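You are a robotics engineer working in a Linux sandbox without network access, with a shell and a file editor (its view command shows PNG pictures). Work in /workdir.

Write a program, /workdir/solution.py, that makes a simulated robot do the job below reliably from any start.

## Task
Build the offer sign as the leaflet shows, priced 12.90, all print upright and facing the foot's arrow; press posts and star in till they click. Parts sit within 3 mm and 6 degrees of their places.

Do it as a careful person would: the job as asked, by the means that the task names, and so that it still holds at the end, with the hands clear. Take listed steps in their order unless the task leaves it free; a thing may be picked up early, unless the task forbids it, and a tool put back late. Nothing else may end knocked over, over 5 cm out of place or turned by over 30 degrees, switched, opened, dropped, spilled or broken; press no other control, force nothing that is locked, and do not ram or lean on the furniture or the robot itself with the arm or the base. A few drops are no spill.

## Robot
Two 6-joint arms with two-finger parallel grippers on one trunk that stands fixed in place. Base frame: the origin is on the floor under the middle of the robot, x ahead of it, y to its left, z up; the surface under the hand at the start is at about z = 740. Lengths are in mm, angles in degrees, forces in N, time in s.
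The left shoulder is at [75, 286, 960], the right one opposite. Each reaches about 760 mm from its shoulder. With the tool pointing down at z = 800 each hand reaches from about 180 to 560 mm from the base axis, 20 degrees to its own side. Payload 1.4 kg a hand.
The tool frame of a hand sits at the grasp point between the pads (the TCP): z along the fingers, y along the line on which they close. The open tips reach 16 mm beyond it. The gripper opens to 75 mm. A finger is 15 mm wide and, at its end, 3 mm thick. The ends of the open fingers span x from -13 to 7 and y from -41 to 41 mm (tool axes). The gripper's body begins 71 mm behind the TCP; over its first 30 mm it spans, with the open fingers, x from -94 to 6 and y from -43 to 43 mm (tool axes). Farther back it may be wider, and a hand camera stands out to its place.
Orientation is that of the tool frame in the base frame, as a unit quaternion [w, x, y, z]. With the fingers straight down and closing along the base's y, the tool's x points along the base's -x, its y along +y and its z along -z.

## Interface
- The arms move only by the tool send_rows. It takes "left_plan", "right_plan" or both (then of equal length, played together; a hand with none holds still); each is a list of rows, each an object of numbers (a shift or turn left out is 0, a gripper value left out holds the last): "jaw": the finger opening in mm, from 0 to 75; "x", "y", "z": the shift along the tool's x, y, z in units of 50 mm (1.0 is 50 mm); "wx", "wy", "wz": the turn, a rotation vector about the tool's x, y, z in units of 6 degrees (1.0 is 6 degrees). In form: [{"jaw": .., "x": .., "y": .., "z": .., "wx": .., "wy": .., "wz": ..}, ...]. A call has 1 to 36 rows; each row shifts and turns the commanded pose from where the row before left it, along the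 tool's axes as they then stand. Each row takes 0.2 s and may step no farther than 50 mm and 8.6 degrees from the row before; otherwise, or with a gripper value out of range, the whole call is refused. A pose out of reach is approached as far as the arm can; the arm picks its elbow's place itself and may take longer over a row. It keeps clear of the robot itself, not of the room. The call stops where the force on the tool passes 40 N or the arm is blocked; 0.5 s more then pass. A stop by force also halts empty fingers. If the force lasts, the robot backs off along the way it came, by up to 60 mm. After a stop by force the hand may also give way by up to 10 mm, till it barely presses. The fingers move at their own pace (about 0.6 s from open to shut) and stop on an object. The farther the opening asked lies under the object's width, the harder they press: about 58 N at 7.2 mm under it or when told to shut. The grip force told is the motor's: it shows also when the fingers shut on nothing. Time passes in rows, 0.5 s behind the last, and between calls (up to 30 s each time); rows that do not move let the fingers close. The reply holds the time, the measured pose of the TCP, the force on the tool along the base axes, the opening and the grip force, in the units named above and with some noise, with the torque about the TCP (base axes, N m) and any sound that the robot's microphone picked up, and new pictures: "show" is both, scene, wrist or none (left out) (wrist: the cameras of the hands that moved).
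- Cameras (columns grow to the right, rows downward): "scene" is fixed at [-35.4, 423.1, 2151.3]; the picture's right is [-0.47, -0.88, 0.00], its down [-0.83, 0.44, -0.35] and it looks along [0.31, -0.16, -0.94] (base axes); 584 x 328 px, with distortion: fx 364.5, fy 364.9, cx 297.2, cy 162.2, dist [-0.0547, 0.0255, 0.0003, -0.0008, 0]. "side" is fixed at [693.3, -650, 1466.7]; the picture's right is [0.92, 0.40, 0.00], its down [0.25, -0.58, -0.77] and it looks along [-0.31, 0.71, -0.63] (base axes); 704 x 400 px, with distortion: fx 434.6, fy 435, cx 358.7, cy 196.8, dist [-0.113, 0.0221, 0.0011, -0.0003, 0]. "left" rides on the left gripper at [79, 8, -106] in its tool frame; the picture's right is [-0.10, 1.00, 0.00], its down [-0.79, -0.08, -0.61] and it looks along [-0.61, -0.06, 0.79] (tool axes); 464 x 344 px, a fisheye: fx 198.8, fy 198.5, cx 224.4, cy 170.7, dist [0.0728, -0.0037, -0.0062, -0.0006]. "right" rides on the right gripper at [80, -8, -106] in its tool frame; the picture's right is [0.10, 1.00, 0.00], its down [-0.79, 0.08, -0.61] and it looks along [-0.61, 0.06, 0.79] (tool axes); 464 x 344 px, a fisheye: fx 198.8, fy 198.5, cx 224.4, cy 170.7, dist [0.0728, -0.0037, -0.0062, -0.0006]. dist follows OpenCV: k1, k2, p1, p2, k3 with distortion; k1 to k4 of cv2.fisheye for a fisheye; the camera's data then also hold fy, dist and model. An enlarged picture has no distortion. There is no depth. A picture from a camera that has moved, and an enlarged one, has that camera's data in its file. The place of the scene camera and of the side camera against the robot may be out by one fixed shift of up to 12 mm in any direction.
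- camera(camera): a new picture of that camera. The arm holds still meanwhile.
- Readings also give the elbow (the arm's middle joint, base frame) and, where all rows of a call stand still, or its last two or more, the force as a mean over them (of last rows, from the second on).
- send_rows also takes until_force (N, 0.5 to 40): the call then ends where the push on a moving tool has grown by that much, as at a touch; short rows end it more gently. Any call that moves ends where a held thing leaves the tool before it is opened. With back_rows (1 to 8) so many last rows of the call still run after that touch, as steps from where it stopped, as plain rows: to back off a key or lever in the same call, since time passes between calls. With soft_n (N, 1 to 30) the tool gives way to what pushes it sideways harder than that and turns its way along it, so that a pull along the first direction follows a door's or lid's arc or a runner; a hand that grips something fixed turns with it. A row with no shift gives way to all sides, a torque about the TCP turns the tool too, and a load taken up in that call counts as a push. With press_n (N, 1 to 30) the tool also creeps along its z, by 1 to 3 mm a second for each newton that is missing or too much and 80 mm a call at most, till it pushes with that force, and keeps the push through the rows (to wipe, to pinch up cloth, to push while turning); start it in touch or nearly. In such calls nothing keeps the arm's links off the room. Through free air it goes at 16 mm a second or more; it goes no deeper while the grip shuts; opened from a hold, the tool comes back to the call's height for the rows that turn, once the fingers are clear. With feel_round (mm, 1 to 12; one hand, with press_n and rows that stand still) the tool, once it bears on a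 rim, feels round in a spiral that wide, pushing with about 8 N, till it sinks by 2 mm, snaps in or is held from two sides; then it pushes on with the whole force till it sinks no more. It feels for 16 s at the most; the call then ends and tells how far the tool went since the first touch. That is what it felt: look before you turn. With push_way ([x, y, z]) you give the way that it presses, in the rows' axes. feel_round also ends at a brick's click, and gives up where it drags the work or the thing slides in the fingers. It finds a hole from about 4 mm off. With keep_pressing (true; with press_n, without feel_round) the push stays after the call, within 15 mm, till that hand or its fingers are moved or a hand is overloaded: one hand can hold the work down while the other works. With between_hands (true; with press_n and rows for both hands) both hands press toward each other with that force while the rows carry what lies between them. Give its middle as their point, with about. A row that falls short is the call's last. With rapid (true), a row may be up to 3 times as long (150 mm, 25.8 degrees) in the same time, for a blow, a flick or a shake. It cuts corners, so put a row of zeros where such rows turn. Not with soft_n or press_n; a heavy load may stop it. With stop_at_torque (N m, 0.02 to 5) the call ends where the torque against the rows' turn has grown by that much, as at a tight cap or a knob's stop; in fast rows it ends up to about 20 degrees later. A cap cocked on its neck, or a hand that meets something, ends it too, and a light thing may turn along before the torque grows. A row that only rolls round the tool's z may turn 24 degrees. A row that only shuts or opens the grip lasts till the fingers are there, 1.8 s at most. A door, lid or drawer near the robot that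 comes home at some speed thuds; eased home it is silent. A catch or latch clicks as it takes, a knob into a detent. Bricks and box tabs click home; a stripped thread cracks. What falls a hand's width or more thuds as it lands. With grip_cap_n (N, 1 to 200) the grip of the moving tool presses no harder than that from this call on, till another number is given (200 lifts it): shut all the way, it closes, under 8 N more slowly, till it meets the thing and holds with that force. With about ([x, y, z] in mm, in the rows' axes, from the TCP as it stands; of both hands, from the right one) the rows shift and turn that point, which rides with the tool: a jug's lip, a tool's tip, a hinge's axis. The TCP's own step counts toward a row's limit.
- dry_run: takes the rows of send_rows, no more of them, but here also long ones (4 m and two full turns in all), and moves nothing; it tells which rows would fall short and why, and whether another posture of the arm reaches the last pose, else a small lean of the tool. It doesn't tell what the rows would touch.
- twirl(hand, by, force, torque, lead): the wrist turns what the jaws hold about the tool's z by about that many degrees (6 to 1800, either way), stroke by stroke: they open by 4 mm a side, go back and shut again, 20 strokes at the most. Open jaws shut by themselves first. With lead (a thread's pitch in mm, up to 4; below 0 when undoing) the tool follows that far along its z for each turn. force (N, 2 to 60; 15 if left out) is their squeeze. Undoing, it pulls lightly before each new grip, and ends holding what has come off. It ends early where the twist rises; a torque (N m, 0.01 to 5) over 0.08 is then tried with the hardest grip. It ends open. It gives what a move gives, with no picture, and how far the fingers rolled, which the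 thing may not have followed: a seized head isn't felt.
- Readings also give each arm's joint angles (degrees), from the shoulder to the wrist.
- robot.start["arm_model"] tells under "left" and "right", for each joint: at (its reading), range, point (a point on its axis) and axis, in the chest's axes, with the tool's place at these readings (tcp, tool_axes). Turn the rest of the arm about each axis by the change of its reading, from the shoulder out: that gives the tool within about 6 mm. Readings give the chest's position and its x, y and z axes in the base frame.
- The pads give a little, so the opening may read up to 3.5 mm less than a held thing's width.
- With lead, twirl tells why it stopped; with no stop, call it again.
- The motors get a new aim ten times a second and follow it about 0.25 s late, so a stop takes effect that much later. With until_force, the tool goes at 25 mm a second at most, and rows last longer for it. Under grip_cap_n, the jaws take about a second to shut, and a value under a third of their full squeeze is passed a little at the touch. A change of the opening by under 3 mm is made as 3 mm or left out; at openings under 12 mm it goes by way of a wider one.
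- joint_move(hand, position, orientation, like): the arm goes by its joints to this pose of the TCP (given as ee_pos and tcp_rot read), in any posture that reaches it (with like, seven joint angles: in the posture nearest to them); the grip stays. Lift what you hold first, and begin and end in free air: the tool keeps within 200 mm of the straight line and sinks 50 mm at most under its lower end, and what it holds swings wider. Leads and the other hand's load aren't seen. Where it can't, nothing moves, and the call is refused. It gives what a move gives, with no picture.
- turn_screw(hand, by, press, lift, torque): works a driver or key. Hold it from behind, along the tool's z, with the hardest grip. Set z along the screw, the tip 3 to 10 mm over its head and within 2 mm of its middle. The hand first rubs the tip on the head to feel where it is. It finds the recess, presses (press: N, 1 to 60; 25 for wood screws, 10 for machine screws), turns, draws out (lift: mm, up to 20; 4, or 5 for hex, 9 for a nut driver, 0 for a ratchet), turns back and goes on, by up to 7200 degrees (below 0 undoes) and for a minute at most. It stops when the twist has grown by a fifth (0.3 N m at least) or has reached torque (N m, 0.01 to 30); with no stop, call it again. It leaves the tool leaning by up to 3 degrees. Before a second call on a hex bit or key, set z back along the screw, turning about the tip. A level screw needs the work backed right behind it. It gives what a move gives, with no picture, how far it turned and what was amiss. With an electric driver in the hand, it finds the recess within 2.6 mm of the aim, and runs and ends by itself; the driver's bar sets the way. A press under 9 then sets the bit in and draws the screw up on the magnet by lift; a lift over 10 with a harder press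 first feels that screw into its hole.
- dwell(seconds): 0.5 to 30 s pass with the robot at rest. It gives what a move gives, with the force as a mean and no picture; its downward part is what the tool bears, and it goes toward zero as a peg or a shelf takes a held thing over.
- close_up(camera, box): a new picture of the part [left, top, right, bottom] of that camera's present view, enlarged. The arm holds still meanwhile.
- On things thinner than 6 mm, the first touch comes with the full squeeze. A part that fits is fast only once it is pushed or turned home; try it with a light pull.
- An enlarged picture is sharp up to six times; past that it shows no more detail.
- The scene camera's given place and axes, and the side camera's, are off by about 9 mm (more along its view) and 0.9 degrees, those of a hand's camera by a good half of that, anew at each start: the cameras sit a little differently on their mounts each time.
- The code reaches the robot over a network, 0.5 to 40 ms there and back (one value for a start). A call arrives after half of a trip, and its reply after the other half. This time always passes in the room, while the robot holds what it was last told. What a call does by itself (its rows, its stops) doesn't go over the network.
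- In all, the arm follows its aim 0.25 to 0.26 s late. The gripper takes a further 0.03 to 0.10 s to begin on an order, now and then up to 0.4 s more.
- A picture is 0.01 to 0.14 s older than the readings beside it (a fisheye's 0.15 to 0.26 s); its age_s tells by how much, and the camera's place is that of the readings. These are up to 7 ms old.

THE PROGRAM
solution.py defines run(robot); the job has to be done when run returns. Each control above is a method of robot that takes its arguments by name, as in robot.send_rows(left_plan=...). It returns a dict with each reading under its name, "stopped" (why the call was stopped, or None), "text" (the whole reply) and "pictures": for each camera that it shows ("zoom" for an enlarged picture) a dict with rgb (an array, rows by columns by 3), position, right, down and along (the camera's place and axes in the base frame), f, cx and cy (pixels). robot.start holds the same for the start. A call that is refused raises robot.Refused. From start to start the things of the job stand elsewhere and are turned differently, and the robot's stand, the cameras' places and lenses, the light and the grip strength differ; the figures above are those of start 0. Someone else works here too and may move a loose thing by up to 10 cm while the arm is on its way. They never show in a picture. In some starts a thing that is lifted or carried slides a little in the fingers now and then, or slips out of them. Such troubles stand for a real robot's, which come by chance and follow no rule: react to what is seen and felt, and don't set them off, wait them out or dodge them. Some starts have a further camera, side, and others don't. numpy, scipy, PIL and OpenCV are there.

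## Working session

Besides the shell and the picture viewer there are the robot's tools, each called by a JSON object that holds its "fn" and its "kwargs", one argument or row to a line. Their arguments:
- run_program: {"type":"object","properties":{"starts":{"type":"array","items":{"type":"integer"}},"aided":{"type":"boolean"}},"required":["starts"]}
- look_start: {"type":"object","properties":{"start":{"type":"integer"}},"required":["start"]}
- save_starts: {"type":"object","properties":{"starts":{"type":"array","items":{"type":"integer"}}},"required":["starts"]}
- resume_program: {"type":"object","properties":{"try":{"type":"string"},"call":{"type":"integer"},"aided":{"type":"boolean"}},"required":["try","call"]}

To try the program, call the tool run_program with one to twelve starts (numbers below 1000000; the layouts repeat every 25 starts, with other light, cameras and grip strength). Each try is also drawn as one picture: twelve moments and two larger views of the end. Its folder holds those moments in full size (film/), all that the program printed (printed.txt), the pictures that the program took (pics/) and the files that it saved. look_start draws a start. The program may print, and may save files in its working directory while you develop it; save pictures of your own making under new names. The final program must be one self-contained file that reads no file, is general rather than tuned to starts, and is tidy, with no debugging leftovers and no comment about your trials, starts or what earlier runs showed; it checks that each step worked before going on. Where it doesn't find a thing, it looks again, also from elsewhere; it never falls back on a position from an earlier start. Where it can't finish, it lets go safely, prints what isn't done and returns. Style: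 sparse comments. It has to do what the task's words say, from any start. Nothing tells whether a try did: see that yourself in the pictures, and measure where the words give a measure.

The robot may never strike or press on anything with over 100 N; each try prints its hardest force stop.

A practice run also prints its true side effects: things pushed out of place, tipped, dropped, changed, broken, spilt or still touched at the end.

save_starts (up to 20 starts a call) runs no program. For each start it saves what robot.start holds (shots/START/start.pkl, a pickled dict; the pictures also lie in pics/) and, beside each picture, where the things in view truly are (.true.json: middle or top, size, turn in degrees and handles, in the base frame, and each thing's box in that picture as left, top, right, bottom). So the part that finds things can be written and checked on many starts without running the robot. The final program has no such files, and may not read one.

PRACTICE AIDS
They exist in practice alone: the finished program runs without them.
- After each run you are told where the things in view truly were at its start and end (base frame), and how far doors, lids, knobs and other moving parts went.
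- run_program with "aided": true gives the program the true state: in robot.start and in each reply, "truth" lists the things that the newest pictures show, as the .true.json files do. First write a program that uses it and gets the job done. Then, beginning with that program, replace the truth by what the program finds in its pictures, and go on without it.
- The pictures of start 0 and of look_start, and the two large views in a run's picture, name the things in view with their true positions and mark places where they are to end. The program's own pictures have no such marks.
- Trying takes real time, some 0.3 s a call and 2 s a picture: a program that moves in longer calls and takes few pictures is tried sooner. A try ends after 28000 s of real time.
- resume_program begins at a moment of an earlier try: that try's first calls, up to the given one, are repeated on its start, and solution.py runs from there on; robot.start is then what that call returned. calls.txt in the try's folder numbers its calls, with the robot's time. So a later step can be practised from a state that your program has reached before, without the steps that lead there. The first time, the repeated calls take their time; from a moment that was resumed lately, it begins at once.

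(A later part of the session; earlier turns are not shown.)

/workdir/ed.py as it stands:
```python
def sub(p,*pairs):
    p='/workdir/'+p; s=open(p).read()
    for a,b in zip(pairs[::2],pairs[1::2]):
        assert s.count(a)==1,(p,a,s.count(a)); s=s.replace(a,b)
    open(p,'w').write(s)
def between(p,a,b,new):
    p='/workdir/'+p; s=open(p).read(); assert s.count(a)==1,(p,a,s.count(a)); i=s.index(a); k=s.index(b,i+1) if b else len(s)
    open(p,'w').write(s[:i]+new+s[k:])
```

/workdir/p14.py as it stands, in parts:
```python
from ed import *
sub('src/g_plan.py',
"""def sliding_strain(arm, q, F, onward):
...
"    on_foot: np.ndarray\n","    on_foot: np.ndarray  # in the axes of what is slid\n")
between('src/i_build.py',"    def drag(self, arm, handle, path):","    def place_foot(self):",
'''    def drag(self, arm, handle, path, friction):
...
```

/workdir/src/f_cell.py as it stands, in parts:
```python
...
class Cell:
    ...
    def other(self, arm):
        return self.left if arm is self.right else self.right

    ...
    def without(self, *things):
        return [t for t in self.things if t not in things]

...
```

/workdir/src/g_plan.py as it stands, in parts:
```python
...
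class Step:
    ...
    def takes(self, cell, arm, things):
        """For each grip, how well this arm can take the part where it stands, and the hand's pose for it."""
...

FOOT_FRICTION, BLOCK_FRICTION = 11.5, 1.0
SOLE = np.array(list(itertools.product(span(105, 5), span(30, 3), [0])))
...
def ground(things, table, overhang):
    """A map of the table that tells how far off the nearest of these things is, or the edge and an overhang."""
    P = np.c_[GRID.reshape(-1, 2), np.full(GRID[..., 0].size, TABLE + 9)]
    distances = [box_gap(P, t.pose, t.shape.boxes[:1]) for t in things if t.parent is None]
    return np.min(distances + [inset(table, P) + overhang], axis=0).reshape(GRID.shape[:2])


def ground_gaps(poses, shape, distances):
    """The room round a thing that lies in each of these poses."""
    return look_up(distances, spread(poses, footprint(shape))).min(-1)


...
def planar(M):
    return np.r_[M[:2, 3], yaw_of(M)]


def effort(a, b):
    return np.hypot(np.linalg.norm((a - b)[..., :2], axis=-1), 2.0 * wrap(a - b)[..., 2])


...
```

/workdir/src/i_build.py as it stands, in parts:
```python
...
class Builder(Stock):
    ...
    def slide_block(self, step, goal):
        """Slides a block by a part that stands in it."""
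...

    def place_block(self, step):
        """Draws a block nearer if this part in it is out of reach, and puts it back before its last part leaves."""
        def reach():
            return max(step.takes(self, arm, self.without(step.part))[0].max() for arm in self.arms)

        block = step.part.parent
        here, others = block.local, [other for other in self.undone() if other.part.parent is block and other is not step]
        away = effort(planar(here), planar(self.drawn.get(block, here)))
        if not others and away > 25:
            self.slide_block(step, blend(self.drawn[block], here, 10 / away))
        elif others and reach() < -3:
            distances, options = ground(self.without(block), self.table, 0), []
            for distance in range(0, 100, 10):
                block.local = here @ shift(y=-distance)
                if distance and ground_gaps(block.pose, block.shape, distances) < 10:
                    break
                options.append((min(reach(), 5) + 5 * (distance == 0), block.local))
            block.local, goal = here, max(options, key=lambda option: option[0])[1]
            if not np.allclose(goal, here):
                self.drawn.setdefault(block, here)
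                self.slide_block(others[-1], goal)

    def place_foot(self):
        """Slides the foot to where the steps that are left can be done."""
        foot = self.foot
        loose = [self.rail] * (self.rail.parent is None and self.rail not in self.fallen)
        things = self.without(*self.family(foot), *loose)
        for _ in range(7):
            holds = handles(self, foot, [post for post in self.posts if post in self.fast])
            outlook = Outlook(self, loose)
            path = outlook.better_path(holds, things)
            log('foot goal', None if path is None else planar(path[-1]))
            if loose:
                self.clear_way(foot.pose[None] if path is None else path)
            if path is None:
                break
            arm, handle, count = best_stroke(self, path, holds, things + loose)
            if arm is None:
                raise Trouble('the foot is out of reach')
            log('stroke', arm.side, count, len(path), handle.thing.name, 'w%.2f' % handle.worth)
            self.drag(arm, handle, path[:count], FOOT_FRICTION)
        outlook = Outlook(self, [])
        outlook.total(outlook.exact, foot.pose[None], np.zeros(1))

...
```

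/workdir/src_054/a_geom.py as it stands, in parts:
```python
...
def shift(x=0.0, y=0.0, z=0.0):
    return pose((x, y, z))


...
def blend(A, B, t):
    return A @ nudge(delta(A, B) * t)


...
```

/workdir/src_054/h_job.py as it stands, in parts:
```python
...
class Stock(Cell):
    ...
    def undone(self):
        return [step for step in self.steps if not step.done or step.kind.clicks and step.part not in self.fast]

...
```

```bash
cd /workdir; cat lg.sh; for s in 116 141 128 131; do echo "=== $s"; grep -E 'TROUBLE|== |glide miss|drag|  at |!' runs/057_start$s/log.txt | cut -c1-210; done
```

```text
#!/bin/bash
# lg.sh RUN [pattern]
grep -E "${2:-==|hover [0-9]|guide|seated \[|click|TROUBLE|!}" runs/$1/log.txt | sed 's/^\[\([0-9]*\) [0-9]*s\]/\1/; s/  */ /g; s/\[ /[/g; s/\] hand \[.*/]/; s/\. \]/]/g' | cut -c1-${W:-140}
=== 116
[101 224s] drag [369.5  57.7 -76.3] [365.   67.5 -80. ] tilt 2.9 z 745.8 [ 2.1 -0.8  0.9]
[105 230s] drag [369.1  63.5 -77.3] [365.   67.5 -80. ] tilt 1.3 z 743.1 [-0.8  0.9 -0.8]
[113 239s] == post right m24 x0 z120 yaw180 p45 r0 s0 [-1. -1.]
[161 344s]    ! send_rows None ['heard: snap']
[167 351s] == post right m22 x0 z95 yaw180 p58 r0 s0 [-1.  1.]
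[207 420s] == post left m25 x0 z145 yaw-0 p0 r0 s0 [1. 1.]
[227 470s]    ! send_rows None ['heard: snap']
[233 477s] == name slat left m13 x-50 z32 yaw-0 p10 r6 s39 [-1.  0.]
[242 497s]    glide miss left [-7.8 -1.7 -9. ] want [  9.   69.1  38.7  63.6   9.5 102.4] q [  8.9  70.   38.8  64.6   9.3 102.1] lead [-0.  -0.3  0.3 -1.   0.2 -0.1] bias [-0.1 -0.6  0.8  0.1 -0.1  0. ]
[269 543s] == price cassette left m22 x-30 z14 yaw-0 p10 r0 s18 [-1.  0.]
[303 608s] == tile right m24 x7 z58 yaw180 p25 r0 s0 [-1. -1.]
[354 687s] == tile right m23 x-7 z59 yaw180 p12 r0 s0 [ 1. -1.]
[411 764s] == tile right m22 x7 z59 yaw180 p12 r0 s0 [ 1. -1.]
[452 832s] == tile right m26 x0 z59 yaw180 p12 r0 s0 [-1. -1.]
[508 911s] == slide slat block by star [-50.    0.6   0. ] left 18.8
[526 949s] drag [568.1 347.3 -90.9] [552.4 346.7 -90.7] tilt 3.1 z 744.5 [ 1.2 -0.2 -1.1]
[530 954s] drag [567.5 346.  -90.9] [552.4 346.7 -90.7] tilt 3.0 z 745.0 [ 3.3 -0.4 -0.2]
[534 959s] drag [567.6 346.9 -90.7] [552.4 346.7 -90.7] tilt 3.1 z 745.0 [ 2.8 -0.6  0.1]
[540 967s] == header slat left m17 x0 z32 yaw-0 p10 r9 s0 [-1.  0.]
[571 1018s] == top rail left m24 x0 z12 yaw-0 p20 r0 s0 [0. 0.]
[606 1080s] == slide slat block by star [25.3 -0.5  0.2] left 18.8
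[612 1098s]    glide miss left [ 6.9  1.1 15. ] want [ 0.4 35.5 92.5 40.7 -1.2 94. ] q [ 0.4 34.2 91.3 41.4 -1.6 93.7] lead [ 0.   0.5  1.4 -1.2  0.  -0.2] bias [-0.   0.6  0.5 -0.4 -0.2 -0.1]
[617 1103s]    glide miss left [34.4  2.1 39.4] want [ 0.4 37.7 95.4 35.6 -1.1 94. ] q [ 0.1 34.1 93.9 31.7 -2.5 94.4] lead [ 0.5  4.7  2.5  2.7  1.7 -0.1] bias [-0.   0.6  0.5 -0.4 -0.2 -0.1]
[625 1110s] TROUBLE the star is not between the fingers 
[634 1122s] == slide slat block by star [25.3 -0.4  0.2] left 18.8
[646 1144s] drag [572.7 346.5 -90.1] [592.4 346.3 -90.8] tilt 3.6 z 736.6 [5.9 0.3 0.6]
[650 1148s] drag [574.9 346.7 -90.4] [592.4 346.3 -90.8] tilt 3.1 z 736.7 [2.2 0.3 0.5]
[654 1154s] drag [574.9 346.9 -90.4] [592.4 346.3 -90.8] tilt 3.1 z 736.6 [0.6 0.1 0.7]
[660 1162s] == star left m27 x0 z52 yaw-0 p20 r0 s0 [-1. -1.]
[698 1218s]    ! send_rows None ['heard: snap']
=== 141
[96 223s] drag [500.3  46.5 103. ] [470.   52.2 112.5] tilt 2.5 z 741.6 [-6.7  7.7 -3.1]
[100 230s] drag [479.7  51.9 105.3] [470.   52.2 112.5] tilt 1.3 z 743.9 [ 4.9 -2.9  0.1]
[104 235s] drag [476.9  52.5 106.2] [470.   52.2 112.5] tilt 1.3 z 743.3 [-2.9  3.  -1.1]
[119 286s]    glide miss left [ 2.6 -0.8  6.8] want [-37.5  65.   52.4  38.9  12.9  37.3] q [-37.3  64.6  51.5  39.5  13.1  37.2] lead [-0.   0.9  0.4 -0.6 -0.4 -0.2] bias [-0.  -0.2 -0.8  0.5 -0.2  0. ]
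[123 294s]    ! send_rows stopped in row 21 (left hand): the force on the tool passed its limit at 40 N (the readings are from after the stop); the commanded pose is now the measured one []
[123 294s] TROUBLE the left arm was stopped: stopped in row 21 (left hand): the force on the tool passed its limit at 40 N (the readings are from after the stop); the commanded pose is now the measured one 
[149 365s]    ! send_rows stopped in row 16 (left hand): the arm was blocked; the commanded pose is now the measured one []
[149 365s] TROUBLE the left arm was stopped: stopped in row 16 (left hand): the arm was blocked; the commanded pose is now the measured one 
[179 439s] drag [433.7  -0.8 155.7] [435. -20. 150.] tilt 0.3 z 739.2 [ 0.7 -0.5  0.2]
[181 442s]    ! send_rows stopped in row 6 (left hand): the arm was blocked; the commanded pose is now the measured one []
[181 442s] TROUBLE the left arm was stopped: stopped in row 6 (left hand): the arm was blocked; the commanded pose is now the measured one 
[198 464s] == post right m24 x0 z120 yaw180 p45 r0 s0 [-1.  1.]
[244 574s] == post left m25 x0 z145 yaw90 p0 r0 s0 [-1. -1.]
[265 628s]    ! send_rows None ['heard: snap']
[271 636s] == post right m22 x0 z95 yaw180 p58 r0 s0 [ 1. -1.]
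[285 665s]    glide miss right [-1.   0.8 -6.9] want [-15.2  53.   60.1  36.6 -53.5 -53.3] q [-15.1  53.3  61.1  35.5 -53.4 -52.9] lead [ 0.2 -1.4 -1.5  0.6 -1.1  0. ] bias [-0.   0.3  0.  -0.  -0.1  0. ]
[325 721s] == post right m5 x0 z145 yaw-90 p30 r0 s0 [1. 1.]
[346 765s]    ! send_rows None ['heard: snap']
[352 772s] == name slat left m16 x40 z32 yaw180 p20 r3 s48 [1. 0.]
[371 811s]    ! send_rows stopped in row 7 (left hand): the held thing left the tool; the commanded pose is now the measured one []
[371 811s] TROUBLE the left arm was stopped: stopped in row 7 (left hand): the held thing left the tool; the commanded pose is now the measured one 
[426 919s] == lift left 230 m0 tilt 12
[457 982s] == pass right 247 m12
[475 1013s] == pass left 121 m36
[495 1060s] == name slat left m18 x40 z32 yaw180 p20 r0 s48 [1. 0.]
[496 1062s] TROUBLE the left arm found no free way 
[522 1116s] == name slat left m18 x40 z32 yaw180 p20 r0 s48 [1. 0.]
[543 1152s] == price cassette left m21 x25 z14 yaw180 p15 r0 s24 [1. 0.]
[576 1214s] == tile right m24 x7 z58 yaw180 p25 r0 s0 [-1.  1.]
[620 1290s] == tile right m23 x-7 z59 yaw180 p12 r0 s0 [1. 1.]
[663 1362s] == tile right m21 x7 z59 yaw180 p12 r0 s0 [1. 1.]
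[717 1443s] == tile right m25 x0 z59 yaw180 p12 r0 s0 [-1.  1.]
[762 1519s] == slide slat block by star [-40.    0.2   0. ] left 18.8
[779 1556s] drag [567.3 349.5 -90. ] [557.7 348.6 -90.3] tilt 1.9 z 742.5 [ 1.9 -0.2  0.7]
[783 1560s] drag [566.9 349.6 -90.1] [557.7 348.6 -90.3] tilt 1.8 z 742.5 [ 2.7 -0.2  0.4]
[787 1565s] drag [566.7 349.1 -90.3] [557.7 348.6 -90.3] tilt 1.7 z 743.1 [1.6 0.7 0.4]
[793 1573s] == header slat left m17 x0 z32 yaw180 p20 r9 s0 [1. 0.]
[799 1586s] TROUBLE the header slat is not where it was 
[804 1595s]    glide miss left [ 8.5  0.7 19.1] want [  2.3  63.3  37.9  67.5 -21.7 -85.6] q [  2.3  62.   36.3  67.5 -21.8 -85.6] lead [-0.2  0.5  0.3  0.2  0.2 -0.1] bias [-0.  -0.1 -0.7 -0.3  0.1  0.1]
[811 1605s] == header slat left m22 x0 z32 yaw180 p20 r6 s0 [1. 0.]
[820 1621s]    glide miss left [-3.8 -1.  -7.3] want [  2.3  67.5  42.7  55.9 -21.6 -85.3] q [  2.2  67.5  44.1  55.1 -21.7 -85.6] lead [-0.   0.8 -1.1  0.3  0.1  0. ] bias [-0.1  0.1 -0.1  0.  -0.   0.1]
[845 1663s] == top rail left m24 x0 z12 yaw-0 p20 r0 s0 [0. 0.]
[880 1727s] == slide slat block by star [19.4  0.9 -0.4] left 18.8
[893 1753s] drag [567.6 349.1 -89.7] [587.8 347.9 -90.1] tilt 3.4 z 736.8 [0.9 0.2 0.6]
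[897 1758s] drag [568.1 348.7 -89.8] [587.8 347.9 -90.1] tilt 3.2 z 736.8 [-0.6  0.   1.4]
[901 1763s] drag [568.  348.1 -89.9] [587.8 347.9 -90.1] tilt 3.2 z 736.8 [-0.8 -0.2  1.5]
[907 1771s] == star left m25 x0 z52 yaw180 p20 r0 s0 [ 1. -1.]
[944 1834s]    ! send_rows None ['heard: snap']
=== 128
[81 199s] drag [385.2  49.4 -86.6] [382.5  50.  -90. ] tilt 1.4 z 742.4 [ 2.4 -1.3 -0.2]
[87 207s] == post right m22 x0 z95 yaw90 p58 r0 s0 [1. 1.]
[131 313s] == post right m24 x0 z145 yaw90 p15 r0 s0 [1. 1.]
[150 357s]    ! send_rows None ['heard: snap']
[156 364s] == post right m22 x0 z95 yaw90 p58 r0 s0 [-1. -1.]
[175 409s]    glide miss right [-0.5  3.7  6.4] want [68.6 48.8 75.3 15.7 58.3 43.2] q [68.8 48.6 74.5 16.1 58.4 43.3] lead [ 0.2  0.5  0.4 -1.4  1.3 -0.5] bias [ 0.1  0.2 -0.4  0.   0.  -0.2]
[193 431s] == post left m25 x0 z145 yaw90 p0 r0 s0 [1. 1.]
[214 500s]    ! send_rows None ['heard: snap']
[220 508s] == name slat left m18 x-40 z32 yaw-0 p20 r0 s48 [-1.  0.]
[253 576s] == price cassette left m21 x-25 z14 yaw-0 p15 r0 s24 [-1.  0.]
[287 642s] == tile right m20 x7 z58 yaw180 p25 r0 s0 [-1. -1.]
[332 716s] == tile right m23 x0 z58 yaw180 p0 r0 s0 [ 1. -1.]
[387 792s] == tile right m22 x7 z59 yaw180 p12 r0 s0 [ 1. -1.]
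[445 871s] == tile right m26 x0 z59 yaw180 p12 r0 s0 [-1. -1.]
[499 949s] == header slat left m18 x0 z32 yaw-0 p20 r9 s0 [-1.  0.]
[547 1050s]    ! send_rows None ['heard: pop']
[549 1052s] drag [381.1  51.2 -70.4] [382.5  50.  -70. ] tilt 0.4 z 739.0 [-0.2  1.  -0.6]
[552 1055s]    ! send_rows None ['heard: snap']
[555 1062s] == top rail right m16 x30 z12 yaw180 p30 r4 s0 [0. 0.]
[594 1134s] == star left m27 x0 z52 yaw-0 p20 r0 s0 [-1. -1.]
[629 1203s]    ! send_rows None ['heard: snap']
=== 131
[104 226s] drag [419.5  -6.  -78. ] [417.5  -2.5 -70. ] tilt 0.6 z 740.2 [-2.6 -1.8 -0.1]
[108 232s] drag [419.4  -4.2 -75. ] [417.5  -2.5 -70. ] tilt 0.4 z 740.1 [-1.  -1.1  0.4]
[112 237s] drag [419.4  -4.8 -74.6] [417.5  -2.5 -70. ] tilt 0.5 z 740.0 [-4.2 -2.3 -0.1]
[118 244s] == post right m22 x0 z95 yaw90 p58 r0 s0 [1. 1.]
[155 329s] == post right m24 x0 z145 yaw90 p15 r0 s0 [1. 1.]
[175 372s]    ! send_rows None ['heard: snap']
[181 379s] == post right m22 x0 z95 yaw90 p58 r0 s0 [-1.  1.]
[219 448s] == post left m24 x0 z145 yaw90 p15 r0 s0 [1. 1.]
[239 493s]    ! send_rows None ['heard: snap']
[245 500s] == name slat left m17 x-40 z32 yaw-0 p20 r0 s48 [-1.  0.]
[285 569s] == price cassette left m18 x-30 z14 yaw-0 p15 r0 s24 [-1.  0.]
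[333 644s] == tile right m20 x7 z58 yaw180 p25 r0 s0 [-1. -1.]
[371 739s] == tile right m24 x-7 z58 yaw180 p0 r0 s0 [ 1. -1.]
[412 800s] == tile right m26 x7 z59 yaw180 p12 r0 s0 [ 1. -1.]
[459 881s] == tile right m26 x0 z59 yaw180 p12 r0 s0 [-1. -1.]
[506 978s] == header slat left m17 x20 z32 yaw-0 p30 r9 s0 [-1.  0.]
[563 1066s] == top rail left m23 x0 z12 yaw180 p30 r0 s0 [0. 0.]
[603 1128s] == star left m26 x0 z64 yaw-0 p30 r0 s0 [-1. -1.]
[642 1193s]    ! send_rows None ['heard: snap']
```

```bash
cd /workdir && awk -F'[][ ]' '$2>=84 && $2<=198' runs/057_start141/log.txt | cut -c1-240; ls runs/057_start141/ | head -50
```

```text
[84 197s]   fit#26 left d1.5 slatb 79/64 top  68/68 pricc 53/53
[84 197s] top rail at [479.8 540.7   0.2] [551.0, 130.0, 757.0]
[84 197s] stroke left 35 50 foot w1.09
[87 206s]   fit#27 near d3.1 foot 68/66 tileb 77/77
[89 207s]   fit#28 close d1.4 foot 80/76
[90 209s] grasp miss [-0.3  0.9 -0.6 -0.2  0.2  0.1]
[91 211s] shut 36.0 [-0.2  0.5 -0.8 -0.1  0.1 -0.1]
[96 223s] drag [500.3  46.5 103. ] [470.   52.2 112.5] tilt 2.5 z 741.6 [-6.7  7.7 -3.1]
[100 230s] drag [479.7  51.9 105.3] [470.   52.2 112.5] tilt 1.3 z 743.9 [ 4.9 -2.9  0.1]
[104 235s] drag [476.9  52.5 106.2] [470.   52.2 112.5] tilt 1.3 z 743.3 [-2.9  3.  -1.1]
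[111 244s]   fit#29 left d6.1 leaf 25/25 foot 85/81 slatb 83/83 names 57/57 heads 66/66 star 55/55 top  52/52 pricc 69/69
[111 244s] foot at [476.   52.4 105.8] [478.0, 58.0, 757.0]
[111 244s] foot goal [365.   67.5 -80. ]
[111 244s] stroke left 43 47 foot w1.09
[114 280s]   fit#30 near d3.9 foot 84/84 tileb 74/74 tile 51/51 tile 56/56 tile 52/52 tile 62/62 postb 69/69
[116 282s]   fit#31 close d1.7 foot 91/91 tileb 62/53 tile 63/63
[119 286s]    glide miss left [ 2.6 -0.8  6.8] want [-37.5  65.   52.4  38.9  12.9  37.3] q [-37.3  64.6  51.5  39.5  13.1  37.2] lead [-0.   0.9  0.4 -0.6 -0.4 -0.2] bias [-0.  -0.2 -0.8  0.5 -0.2  0. ]
[120 286s] grasp miss [-0.9  0.7 -0.3 -0.1 -0.2 -0.1]
[121 288s] shut 30.0 [-0.5 -0.3 -0.8  0.2 -0.3 -0.1]
[123 294s]    ! send_rows stopped in row 21 (left hand): the force on the tool passed its limit at 40 N (the readings are from after the stop); the commanded pose is now the measured one []
[123 294s] TROUBLE the left arm was stopped: stopped in row 21 (left hand): the force on the tool passed its limit at 40 N (the readings are from after the stop); the commanded pose is now the measured one 
[134 306s]   fit#32 left d1.6 leaf 52/52 foot 78/78 slatb 81/70 names 49/49 heads 69/69 tileb 79/79 tile 56/56 tile 48/48 postb 68/68 post 66/66 post 63/63 pricc 60/60
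[134 306s] foot at [432.9  71.4 169.1] [436.0, 75.0, 757.0]
[140 316s]   fit#33 stock d2.4 leaf 84/73 foot 72/72 slatb 60/60 names 58/45 heads 40/40 star 40/40 tileb 91/91 tile 64/64 tile 53/45 tile 54/51 tile 60/60 tile 59/44 tile 64/59 postb 91/91 post 55/49 post 68/67 pricc 54/54 top  88/88
[140 316s] foot goal [435. -20. 150.]
[140 316s] stroke left 14 14 foot w1.09
[143 354s]   fit#36 near d3.0 foot 70/69
[145 356s]   fit#37 close d2.7 foot 85/85
[146 358s] grasp miss [-0.1 -0.7  0.1  0.2  0.2  0.2]
[147 360s] shut 36.0 [-0.3  0.1 -0.1 -0.   0.   0.4]
[149 365s]    ! send_rows stopped in row 16 (left hand): the arm was blocked; the commanded pose is now the measured one []
[149 365s] TROUBLE the left arm was stopped: stopped in row 16 (left hand): the arm was blocked; the commanded pose is now the measured one 
[160 378s]   fit#38 left d1.8 foot 84/84 tileb 63/63
[160 378s] foot at [436.   20.1 161.4] [440.0, 23.0, 757.0]
[166 387s]   fit#39 stock d1.4 leaf 85/76 foot 73/73 slatb 60/60 names 58/42 heads 41/41 star 39/39 tileb 92/92 tile 64/64 tile 54/47 tile 54/51 tile 58/56 tile 60/46 tile 63/58 postb 91/91 post 56/51 post 68/67 pricc 55/55 top  89/89
[166 387s] foot goal [435. -20. 150.]
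[166 387s] stroke left 7 7 foot w1.09
[170 426s]   fit#42 near d2.4 foot 74/74
[172 428s]   fit#43 close d1.4 foot 85/80
[174 431s] grasp miss [ 0.1 -0.  -0.2 -0.1 -0.2 -0.2]
[175 432s] shut 36.0 [ 0.8  0.9 -0.2 -0.4  0.2 -0. ]
[179 439s] drag [433.7  -0.8 155.7] [435. -20. 150.] tilt 0.3 z 739.2 [ 0.7 -0.5  0.2]
[181 442s]    ! send_rows stopped in row 6 (left hand): the arm was blocked; the commanded pose is now the measured one []
[181 442s] TROUBLE the left arm was stopped: stopped in row 6 (left hand): the arm was blocked; the commanded pose is now the measured one 
[192 455s]   fit#44 left d1.8 foot 79/78 tileb 76/76 tile 68/68
[192 455s] foot at [437.   -3.6 155.1] [441.0, 0.0, 757.0]
[198 464s]   fit#45 stock d1.1 leaf 85/76 foot 69/69 slatb 59/59 names 57/38 heads 43/43 star 41/41 tileb 91/91 tile 64/64 tile 54/47 tile 54/50 tile 59/59 tile 61/48 tile 64/57 postb 91/91 post 57/52 post 68/67 pricc 54/54 top  89/89
[198 464s] foot goal None
[198 464s] == post right m24 x0 z120 yaw180 p45 r0 s0 [-1.  1.]
calls.txt
ck_0198_step0.b64
ck_0271_step1.b64
ck_0352_step2.b64
ck_0412_hull01.b64
ck_0426_hull02.b64
ck_0543_step3.b64
ck_0576_step4.b64
ck_0620_step5.b64
ck_0663_step6.b64
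ck_0717_step7.b64
ck_0762_step8.b64
ck_0845_step9.b64
ck_0880_step10.b64
film
film.png
h_01_far.jpg
h_02_near.jpg
log.txt
o_001_search_scene.jpg
o_002_search_scene.jpg
o_003_search_scene.jpg
o_004_mount_left.jpg
o_005_tour_left.jpg
o_006_tour_left.jpg
o_007_tour_left.jpg
o_008_tour_left.jpg
o_009_mount_right.jpg
o_010_tour_right.jpg
o_011_tour_right.jpg
o_012_tour_right.jpg
o_013_tour_right.jpg
o_014_tiles_right.jpg
o_015_print_left.jpg
o_016_print_left.jpg
o_017_print_left.jpg
o_018_print_left.jpg
o_019_stock_scene.jpg
o_020_stock_scene.jpg
o_021_stock_scene.jpg
o_022_near_left.jpg
o_023_close_left.jpg
o_024_held_left.jpg
o_025_aside_left.jpg
o_026_left_left.jpg
o_027_near_left.jpg
o_028_close_left.jpg
o_029_left_left.jpg
o_030_near_left.jpg
o_031_close_left.jpg
```

View /workdir/runs/057_start141/film.png

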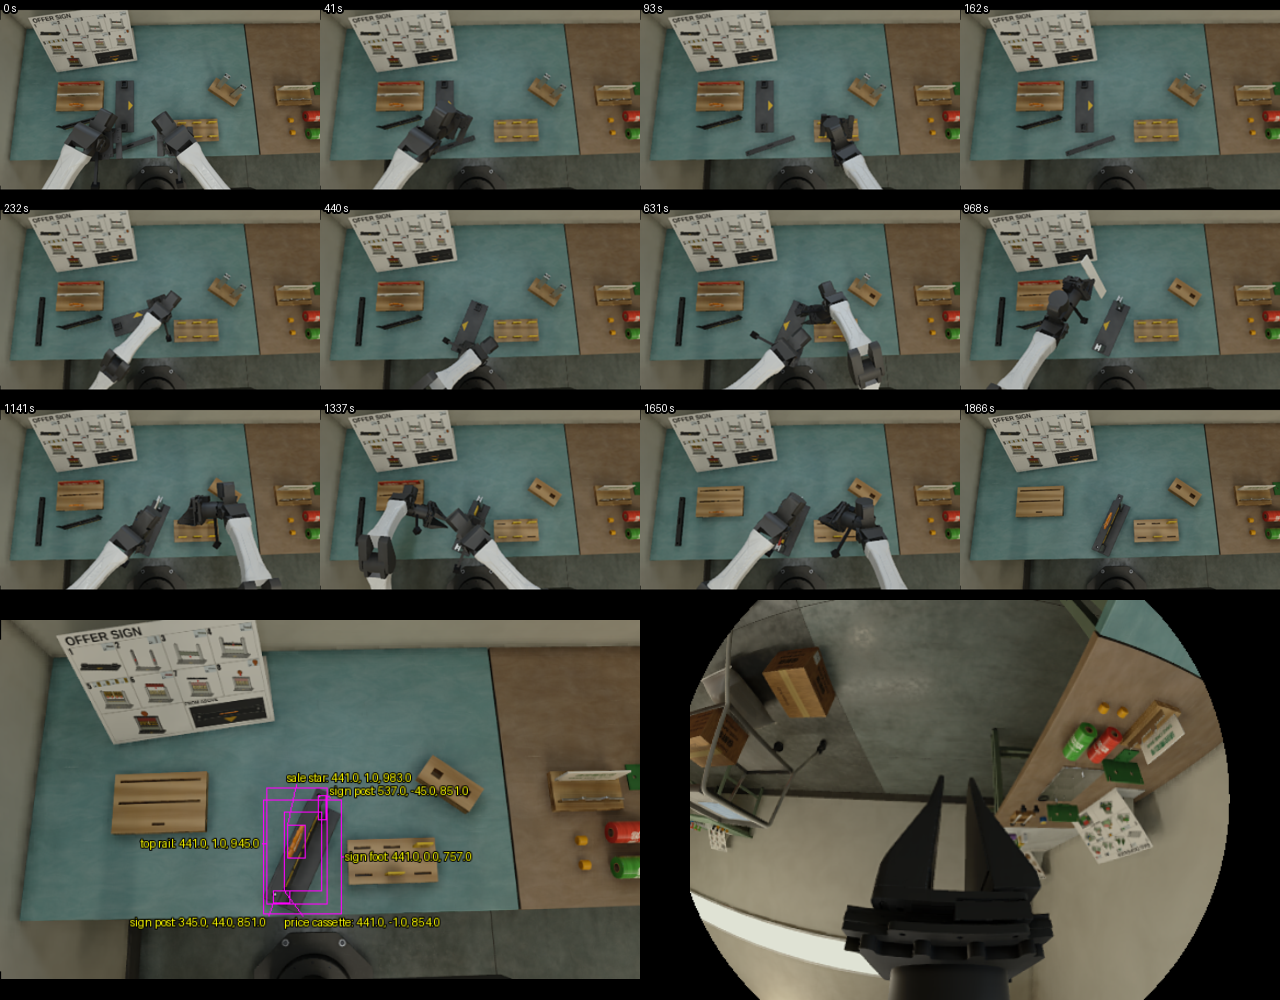

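```bash
cd /workdir && python3 - <<'EOF'
from ed import *
sub('src/g_plan.py',"11.5, 1.0","11.5, 2.5")
between('src/i_build.py','    def place_block(self, step):','    def place_foot(self):','''    def place_block(self, step):
        """Draws a block nearer if this part in it is out of reach, and puts it back before its last part leaves."""
        def reach():
            return max(step.takes(self, arm, self.without(step.part))[0].max() for arm in self.arms)

        block = step.part.parent
        here, others = block.local, [other for other in self.undone() if other.part.parent is block and other is not step]
        for _ in range(2 if block in self.drawn and not others else 0):
            away = effort(planar(block.local), planar(self.drawn[block]))
            if away > 28:
                self.slide_block(step, blend(self.drawn[block], block.local, 8 / away))
        if others and reach() < -3:
            distances, options = ground(self.without(block), self.table, 0), []
            for distance in range(0, 100, 10):
                block.local = here @ shift(y=-distance)
                if distance and ground_gaps(block.pose, block.shape, distances) < 10:
                    break
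                options.append((min(reach(), 5) + 5 * (distance == 0), block.local))
            block.local, goal = here, max(options, key=lambda option: option[0])[1]
            if not np.allclose(goal, here):
                self.drawn.setdefault(block, here)
                self.slide_block(others[-1], goal)

''')
EOF
python3 mk.py src/dbg.py ex/e8.py 057_start116:step8; ls runs/057_start116 | grep ck_; cat mk.py
```

```text
['/workdir/runs/057_start116/ck_0508_step8.b64']
ck_0113_step0.b64
ck_0167_step1.b64
ck_0233_step2.b64
ck_0269_step3.b64
ck_0303_step4.b64
ck_0354_step5.b64
ck_0411_step6.b64
ck_0452_step7.b64
ck_0508_step8.b64
ck_0571_step9.b64
ck_0606_step10.b64
o_019_stock_scene.jpg
o_020_stock_scene.jpg
o_021_stock_scene.jpg
o_143_stock_scene.jpg
o_144_stock_scene.jpg
o_145_stock_scene.jpg
import sys,glob
parts=[open(f).read().rstrip('\n')+'\n' for f in sorted(glob.glob('/workdir/src/[a-z]_*.py'))]
for f in sys.argv[1:]:
    if f.endswith('.py'): parts.append(open('/workdir/'+f).read())
cks=[sorted(glob.glob('/workdir/runs/'+f.replace(':','/ck_*')+'.b64'))[-1] for f in sys.argv[1:] if not f.endswith('.py')]
if cks:
    print(cks)
    parts.append('CKS='+repr([open(c).read() for c in cks])+'''
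def resumed(robot):
    both=[restore(robot,c) for c in CKS]
    k=int(np.argmin([sum(norm(a.reading[:3,3]-robot.start[a.side+'_ee_pos']) for a in j.arms)+0.1*abs(e.get('t',0)-robot.start.get('time_s',0)) for j,e in both]))
    j,e=restore(robot,CKS[k]); j.list_steps(e['figs'])
    for s,d in zip(j.steps,e['st']): s.__dict__.update({k:v for k,v in d.items() if k!='allowed' or len(v)==len(s.rows)})
    return j,e
''')
open('/workdir/solution.py','w').write('\n\n'.join(parts))
compile(open('/workdir/solution.py').read(),'s','exec')
```

```bash
cd /workdir && python3 mk.py src/dbg.py ex/e8.py
```

```text
(no output)
```

{"fn": "run_program", "kwargs": {
  "starts": [166,191,216,241],
  "aided": true
}}

```text
start 166: the program ran to its end; ended at 1241 s after 702 calls; force stops 0; side effects: none; picture: runs/058_start166/film.png
truly, at the start (base frame, mm): sign foot middle [551.0, 130.0, 757.0], turned 0.0 degrees; name slat middle [606.0, 352.0, 769.0], turned -90.0 degrees; header slat middle [661.0, 351.0, 769.0], turned -90.0 degrees; price cassette middle [472.0, 335.0, 778.0], turned -75.0 degrees; figure nine tile middle [390.0, -143.0, 780.0], turned -90.0 degrees; figure one tile middle [390.0, -283.0, 780.0], turned -90.0 degrees; figure zero tile middle [454.0, -143.0, 780.0], turned -90.0 degrees; figure two tile middle [454.0, -213.0, 780.0], turned -90.0 degrees; top rail middle [358.0, 99.0, 749.0], turned 108.0 degrees; sign post middle [582.0, -397.0, 846.0], turned -127.0 degrees; sign post middle [630.0, -333.0, 846.0], turned -127.0 degrees; sale star middle [551.0, 352.0, 788.0], turned -90.0 degrees; figure five tile middle [390.0, -213.0, 780.0], turned -90.0 degrees; tile block middle [422.0, -213.0, 751.0], turned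 -90.0 degrees; figure seven tile middle [454.0, -283.0, 780.0], turned -90.0 degrees; post block middle [606.0, -365.0, 757.0], turned -127.0 degrees
truly, at the end (base frame, mm): sign foot middle [369.0, 66.0, 757.0], turned -77.0 degrees; name slat middle [369.0, 66.0, 795.0], turned -77.0 degrees; header slat middle [369.0, 67.0, 913.0], turned -77.0 degrees; price cassette middle [369.0, 67.0, 854.0], turned -77.0 degrees; figure nine tile middle [374.0, 44.0, 856.0], turned -77.0 degrees; figure one tile middle [354.0, 132.0, 856.0], turned -77.0 degrees; figure zero tile middle [384.0, 2.0, 856.0], turned -77.0 degrees; figure two tile middle [363.0, 90.0, 856.0], turned -77.0 degrees; top rail middle [368.0, 67.0, 945.0], turned 103.0 degrees; sign post middle [394.0, -37.0, 851.0], turned -77.0 degrees; sign post middle [345.0, 170.0, 851.0], turned -77.0 degrees; sale star middle [368.0, 67.0, 983.0], turned -77.0 degrees
The sign is built.

start 191: the program ran to its end; ended at 1268 s after 733 calls; force stops 0; side effects: none; picture: runs/058_start191/film.png
truly, at the start (base frame, mm): sign foot middle [551.0, 130.0, 757.0], turned 0.0 degrees; name slat middle [606.0, 352.0, 769.0], turned -90.0 degrees; header slat middle [661.0, 351.0, 769.0], turned -90.0 degrees; price cassette middle [472.0, 335.0, 778.0], turned -75.0 degrees; figure nine tile middle [390.0, -143.0, 780.0], turned -90.0 degrees; figure one tile middle [390.0, -283.0, 780.0], turned -90.0 degrees; figure zero tile middle [454.0, -143.0, 780.0], turned -90.0 degrees; figure two tile middle [454.0, -213.0, 780.0], turned -90.0 degrees; top rail middle [358.0, 99.0, 749.0], turned 108.0 degrees; sign post middle [582.0, -397.0, 846.0], turned -127.0 degrees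; sign post middle [630.0, -333.0, 846.0], turned -127.0 degrees; sale star middle [551.0, 352.0, 788.0], turned -90.0 degrees; figure seven tile middle [454.0, -283.0, 780.0], turned -90.0 degrees; figure five tile middle [390.0, -213.0, 780.0], turned -90.0 degrees; end cap middle [399.0, -682.0, 751.0], turned -178.0 degrees; end cap middle [459.0, -682.0, 751.0], turned -178.0 degrees
truly, at the end (base frame, mm): sign foot middle [383.0, 66.0, 757.0], turned -77.0 degrees; name slat middle [383.0, 66.0, 795.0], turned -77.0 degrees; header slat middle [383.0, 67.0, 913.0], turned -77.0 degrees; price cassette middle [382.0, 67.0, 854.0], turned -77.0 degrees; figure nine tile middle [388.0, 43.0, 856.0], turned -77.0 degrees; figure one tile middle [367.0, 132.0, 856.0], turned -77.0 degrees; figure zero tile middle [397.0, 2.0, 856.0], turned -77.0 degrees; figure two tile middle [377.0, 90.0, 856.0], turned -77.0 degrees; top rail middle [382.0, 67.0, 945.0], turned 103.0 degrees; sign post middle [407.0, -37.0, 851.0], turned -77.0 degrees; sign post middle [359.0, 169.0, 851.0], turned -77.0 degrees; sale star middle [382.0, 67.0, 983.0], turned -78.0 degrees
The sign is built.

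start 216: the program ran to its end; ended at 1300 s after 754 calls; force stops 0; side effects: none; picture: runs/058_start216/film.png
truly, at the start (base frame, mm): sign foot middle [551.0, 130.0, 757.0], turned 0.0 degrees; name slat middle [606.0, 352.0, 769.0], turned -90.0 degrees; header slat middle [661.0, 351.0, 769.0], turned -90.0 degrees; price cassette middle [472.0, 335.0, 778.0], turned -75.0 degrees; figure nine tile middle [390.0, -143.0, 780.0], turned -90.0 degrees; figure one tile middle [390.0, -283.0, 780.0], turned -90.0 degrees; figure zero tile middle [454.0, -143.0, 780.0], turned -90.0 degrees; figure two tile middle [454.0, -213.0, 780.0], turned -90.0 degrees; top rail middle [358.0, 99.0, 749.0], turned 108.0 degrees; sign post middle [582.0, -397.0, 846.0], turned -127.0 degrees; sign post middle [630.0, -333.0, 846.0], turned -127.0 degrees; sale star middle [551.0, 352.0, 788.0], turned -90.0 degrees; figure seven tile middle [454.0, -283.0, 780.0], turned -90.0 degrees; figure five tile middle [390.0, -213.0, 780.0], turned -90.0 degrees; end cap middle [399.0, -682.0, 751.0], turned -178.0 degrees; end cap middle [459.0, -682.0, 751.0], turned -178.0 degrees
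truly, at the end (base frame, mm): sign foot middle [379.0, 70.0, 757.0], turned -76.0 degrees; name slat middle [379.0, 70.0, 795.0], turned -76.0 degrees; header slat middle [380.0, 70.0, 913.0], turned -76.0 degrees; price cassette middle [379.0, 70.0, 854.0], turned -76.0 degrees; figure nine tile middle [385.0, 47.0, 856.0], turned -77.0 degrees; figure one tile middle [363.0, 135.0, 856.0], turned -76.0 degrees; figure zero tile middle [395.0, 5.0, 856.0], turned -76.0 degrees; figure two tile middle [373.0, 93.0, 856.0], turned -77.0 degrees; top rail middle [379.0, 70.0, 945.0], turned 104.0 degrees; sign post middle [404.0, -33.0, 851.0], turned -77.0 degrees; sign post middle [354.0, 173.0, 851.0], turned -76.0 degrees; sale star middle [379.0, 70.0, 983.0], turned -76.0 degrees
The sign is built.

start 241: the program ran to its end; ended at 1468 s after 787 calls; force stops 0; side effects: none; picture: runs/058_start241/film.png
truly, at the start (base frame, mm): sign foot middle [551.0, 130.0, 757.0], turned 0.0 degrees; name slat middle [606.0, 352.0, 769.0], turned -90.0 degrees; header slat middle [661.0, 351.0, 769.0], turned -90.0 degrees; price cassette middle [472.0, 335.0, 778.0], turned -75.0 degrees; figure nine tile middle [390.0, -143.0, 780.0], turned -90.0 degrees; figure one tile middle [390.0, -283.0, 780.0], turned -90.0 degrees; figure zero tile middle [454.0, -143.0, 780.0], turned -90.0 degrees; figure two tile middle [454.0, -213.0, 780.0], turned -90.0 degrees; top rail middle [358.0, 99.0, 749.0], turned 108.0 degrees; sign post middle [582.0, -397.0, 846.0], turned -127.0 degrees; sign post middle [630.0, -333.0, 846.0], turned -127.0 degrees; sale star middle [551.0, 352.0, 788.0], turned -90.0 degrees; figure seven tile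 middle [454.0, -283.0, 780.0], turned -90.0 degrees; end cap middle [399.0, -682.0, 751.0], turned -178.0 degrees; figure five tile middle [390.0, -213.0, 780.0], turned -90.0 degrees; end cap middle [459.0, -682.0, 751.0], turned -178.0 degrees
truly, at the end (base frame, mm): sign foot middle [432.0, -2.0, 757.0], turned 148.0 degrees; name slat middle [432.0, -2.0, 795.0], turned 148.0 degrees; header slat middle [432.0, -2.0, 913.0], turned 148.0 degrees; price cassette middle [432.0, -2.0, 854.0], turned 148.0 degrees; figure nine tile middle [412.0, 10.0, 856.0], turned 147.0 degrees; figure one tile middle [489.0, -38.0, 856.0], turned 148.0 degrees; figure zero tile middle [376.0, 33.0, 856.0], turned 148.0 degrees; figure two tile middle [453.0, -16.0, 856.0], turned 147.0 degrees; top rail middle [432.0, -1.0, 945.0], turned 148.0 degrees; sign post middle [343.0, 55.0, 851.0], turned 148.0 degrees; sign post middle [522.0, -58.0, 851.0], turned 147.0 degrees; sale star middle [432.0, -1.0, 983.0], turned 148.0 degrees
The sign is built.
```

```bash
cd /workdir; for s in 166 191 216 241; do echo "=== $s"; grep -E 'TROUBLE|== (slide|header|star)|glide miss|drag|block at|! send_rows stop' runs/058_start$s/log.txt | cut -c1-150; done
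```

```text
=== 166
[96 221s] drag [373.   59.3 -75.2] [365.   67.5 -80. ] tilt 2.6 z 745.0 [-0.7  0.3 -1.1]
[100 227s] drag [370.8  62.6 -76.5] [365.   67.5 -80. ] tilt 1.8 z 743.7 [-1.9  2.4 -1.1]
[104 232s] drag [369.3  63.3 -77.4] [365.   67.5 -80. ] tilt 1.3 z 742.7 [-0.4  0.2 -0.9]
[243 510s]    glide miss left [-4.1 -1.1 -8.9] want [  9.   68.1  40.6  62.4   9.6 102.5] q [  8.9  69.7  39.3  63.6   9.6 102.4] lead [-0.1 -0.2  0.4
[509 922s] == slide slat block by star [-50.    0.6   0. ] left 18.8
[524 958s] drag [558.1 346.4 -90.7] [559.3 346.3 -90.7] tilt 0.2 z 740.2 [ 0.2 -0.2  0. ]
[530 966s] slat block at [557.5 347.  -90.8] [369.0, 66.0, 757.0]
[530 966s] == header slat left m22 x0 z32 yaw-0 p10 r6 s0 [-1.  0.]
[600 1082s] == slide slat block by star [41.9 -0.5 -0. ] left 18.8
[606 1098s]    glide miss left [-0.5 -0.4 13.1] want [ 0.2 46.  74.1 61.  -1.6 93.8] q [-0.1 44.3 74.  62.1 -2.1 93.6] lead [-0.1  2.4 -0.3 -0.6  0.1 
[611 1103s]    glide miss left [-1.   2.8 36.2] want [-0.  55.7 62.9 67.9 -1.9 92.6] q [-0.  51.9 61.5 71.9 -2.8 92.3] lead [ 0.2  5.2  0.8 -4.7  1.4 
[619 1110s] TROUBLE the star is not between the fingers 
[623 1115s]    glide miss left [-1.1  0.1 -9.6] want [-0.4 49.4 59.1 73.9 -3.1 92.8] q [-0.4 50.2 60.  72.8 -3.1 92.9] lead [ 0.  -0.5 -1.2  1.   0.3 
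[630 1125s] == slide slat block by star [41.7 -0.5 -0.1] left 1.888677145916553
[647 1150s] drag [601.6 345.2 -90.8] [601.3 345.8 -90.7] tilt 0.2 z 740.0 [6.8 1.8 2.9]
[652 1157s]    glide miss left [ 8.8  2.1 -9.4] want [  7.3  64.8  31.6  88.5  17.7 100.4] q [  7.5  61.9  39.1  80.9  17.8 100.6] lead [ 0.1 -2.   2.
[656 1163s]    glide miss left [ 6.   1.3 -8.1] want [  7.3  64.4  23.3  94.4  17.4 100.6] q [  7.4  56.4  40.4  81.5  17.5 100.5] lead [ 0.1 -1.7  1.
[657 1163s] slat block at [599.8 345.3 -89.8] [369.0, 66.0, 757.0]
[657 1163s] == star left m22 x0 z52 yaw-0 p20 r6 s0 [-1. -1.]
=== 191
[101 221s] drag [389.   58.5 -74.4] [382.5  67.5 -80. ] tilt 2.9 z 745.2 [ 0.6 -0.4  1.5]
[105 226s] drag [387.2  62.6 -76.2] [382.5  67.5 -80. ] tilt 1.6 z 743.0 [-1.   1.1 -0.1]
[109 232s] drag [384.9  64.6 -77.5] [382.5  67.5 -80. ] tilt 1.3 z 742.4 [-2.1  2.2  1.5]
[140 319s]    glide miss right [3.3 3.4 5.2] want [62.4 41.1 80.7 18.9 30.6 40. ] q [62.3 41.6 79.  19.7 31.  40.3] lead [-0.2 -0.2  1.2 -2.2 -0.2  0.
[239 491s]    glide miss left [ -2.2   0.7 -16.4] want [ 10.1  68.6  34.2  68.7   9.5 103.9] q [ 10.1  71.1  32.7  69.    9.2 103.6] lead [ 0.3 -1.2  
[250 506s]    glide miss left [1.1 2.1 7.8] want [ 10.   69.6  31.5  71.5   9.4 103.9] q [ 10.1  69.1  30.8  72.    9.2 103.8] lead [ 0.1  0.8 -0.4  0
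[532 921s] == slide slat block by star [-50.    0.7   0. ] left 18.8
[548 958s] drag [556.9 344.8 -90.7] [560.8 344.2 -90.7] tilt 0.9 z 739.5 [-2.6 -0.6  0.2]
[554 966s] slat block at [558.6 344.4 -90.9] [383.0, 66.0, 757.0]
[554 966s] == header slat left m21 x50 z32 yaw-0 p20 r6 s0 [-1.  0.]
[621 1079s] == slide slat block by star [43.3 -0.6 -0.1] left 18.8
[627 1097s]    glide miss left [-3.   2.9 14.2] want [ 0.1 50.5 66.5 67.7 -1.7 93.6] q [ 0.3 48.7 66.5 69.2 -2.1 93.1] lead [ 0.1  2.5 -0.6 -0.7 -0.1 
[632 1102s]    glide miss left [ 0.   2.7 35.7] want [ 0.  54.3 65.4 66.3 -1.6 93.6] q [-0.2 50.9 63.6 70.6 -3.1 93.4] lead [ 0.1  4.9  1.9 -4.9  1.9 
[640 1108s] TROUBLE the star is not between the fingers 
[644 1113s]    glide miss left [ -1.8  -0.2 -10.8] want [ 0.2 49.8 62.7 70.1 -0.6 93.3] q [ 0.2 50.9 63.2 69.4 -0.8 93.3] lead [ 0.  -0.8 -1.2  0.9  0
[645 1115s]    glide miss left [-0.9 -0.1 -7. ] want [ 0.2 49.7 59.7 74.  -0.8 93.3] q [ 0.2 50.7 59.7 73.8 -0.8 93.2] lead [ 0.1 -0.7 -0.8  0.5  0.  
[653 1127s] == slide slat block by star [43.8 -0.4 -0.1] left 13.263856446599231
[658 1139s] TROUBLE the star is not where it was 
[670 1156s] == slide slat block by star [44.1 -0.4 -0.1] left 18.8
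[683 1179s] drag [608.3 344.4 -90.7] [602.8 343.7 -90.7] tilt 1.1 z 741.5 [-0.7  0.9 -0.4]
[689 1187s] slat block at [606.9 344.7 -90.7] [383.0, 66.0, 757.0]
[689 1187s] == star left m27 x0 z52 yaw-0 p20 r0 s0 [-1. -1.]
=== 216
[97 216s] drag [371.7  60.1 -74.6] [365.   67.5 -80. ] tilt 2.8 z 744.9 [2.7 0.  0.3]
[101 222s] drag [369.8  63.4 -76.2] [365.   67.5 -80. ] tilt 1.4 z 742.3 [-0.1  0.7 -1. ]
[105 227s] drag [368.5  65.3 -77.3] [365.   67.5 -80. ] tilt 1.2 z 742.0 [-1.6  0.9  0. ]
[328 605s] TROUBLE the name slat does not go in 
[579 1010s] == slide slat block by star [-50.    0.7   0. ] left 18.8
[594 1044s] drag [554.4 343.1 -90.9] [551.9 343.  -90.8] tilt 0.7 z 740.8 [3.7 0.2 1.1]
[600 1052s] slat block at [554.6 343.3 -90.8] [379.0, 70.0, 757.0]
[600 1052s] == header slat left m19 x60 z32 yaw-0 p20 r6 s0 [-1.  0.]
[616 1074s]    glide miss left [ -7.2   0.  -11.8] want [ 0.1 78.5 13.6 79.7 19.1 94. ] q [ 0.1 73.3 26.7 73.  19.  94.1] lead [-0.1 -1.7 -0.7 -0.4 -0
[675 1173s] == slide slat block by star [37.4 -0.7 -0. ] left 18.8
[689 1200s] drag [596.7 341.9 -91.3] [593.9 342.4 -90.8] tilt 0.5 z 741.6 [-2.5 -0.2  0.7]
[693 1206s]    glide miss left [ 8.1  0.1 -1.7] want [ 0.1 64.  33.8 86.  -1.6 94.3] q [ 0.  61.8 38.3 80.9 -1.7 94.5] lead [-0.2 -1.1  0.5  1.8 -0.3 
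[697 1211s]    glide miss left [11.3  0.5  2. ] want [-0.1 65.  22.9 94.1 -1.9 94.3] q [-0.2 56.5 38.8 81.2 -2.3 94. ] lead [-0.3 -1.1  1.   2.  -0.4 
[698 1211s] slat block at [594.6 343.  -91.8] [379.0, 70.0, 757.0]
[698 1211s] == star left m20 x0 z52 yaw-0 p20 r6 s0 [-1. -1.]
[702 1217s]    glide miss left [ -6.5  -2.4 -10.3] want [  7.9  59.5  47.6  75.2  18.2 102.8] q [  7.9  60.7  47.9  75.9  18.6 103.1] lead [ 0.2 -0.6 
[712 1228s]    glide miss left [ 0.5 -0.8  9.1] want [  8.   58.7  44.3  79.4  18.2 102.8] q [  7.9  58.2  43.2  80.7  18.3 103. ] lead [ 0.  -0.5  0.
=== 241
[97 220s] drag [517.7  40.8 103.1] [512.5  50.  109.3] tilt 1.0 z 741.7 [ 4.9 -4.3  0.6]
[99 224s]    ! send_rows stopped in row 5 (left hand): the arm was blocked; the commanded pose is now the measured one []
[99 224s] TROUBLE the left arm was stopped: stopped in row 5 (left hand): the arm was blocked; the commanded pose is now the measured one 
[108 234s]    glide miss left [ 1.7 -1.6 14.1] want [-43.   74.4  28.2  53.  -30.3 -48.8] q [-43.   72.8  28.3  53.3 -30.2 -48.8] lead [ 0.   0.6 -0.7
[110 237s]    glide miss left [-4.7  3.7 -5.3] want [-42.9  76.8  12.4  65.3 -30.1 -48.6] q [-43.   69.1  29.   56.1 -30.4 -48.9] lead [-0.1  0.3 -2.5
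[120 287s] TROUBLE the foot is not where it was 
[141 353s] drag [426.6 -20.7 149.4] [435. -20. 150.] tilt 1.4 z 738.1 [-1.1  0.6  0.8]
[145 358s] drag [427.6 -20.4 149.6] [435. -20. 150.] tilt 1.2 z 738.2 [ 2.5 -2.3  0.7]
[163 413s] drag [433.4  -1.6 148.7] [435.   -2.5 150. ] tilt 1.3 z 738.6 [-2.6 -0.5  0.1]
[592 1141s] == slide slat block by star [-50.    0.5   0. ] left 18.8
[609 1178s] drag [557.3 346.1 -90.6] [557.8 345.6 -90.6] tilt 0.0 z 740.0 [-1.5 -0.1 -0.1]
[615 1186s] slat block at [558.1 343.6 -90.8] [432.0, -2.0, 757.0]
[615 1186s] == header slat left m22 x0 z32 yaw180 p20 r6 s0 [1. 0.]
[715 1335s] == slide slat block by star [41.9  1.   0.1] left 18.8
[729 1363s] drag [608.2 344.4 -90.6] [599.8 344.9 -90.6] tilt 1.7 z 745.1 [-1.6  1.  -1.3]
[733 1368s] drag [603.3 344.7 -90.7] [599.8 344.9 -90.6] tilt 0.4 z 746.3 [-3.8  0.4 -1.7]
[739 1376s] slat block at [602.6 344.1 -90.4] [432.0, -2.0, 757.0]
[739 1376s] == star left m25 x0 z52 yaw180 p20 r0 s0 [ 1. -1.]
```

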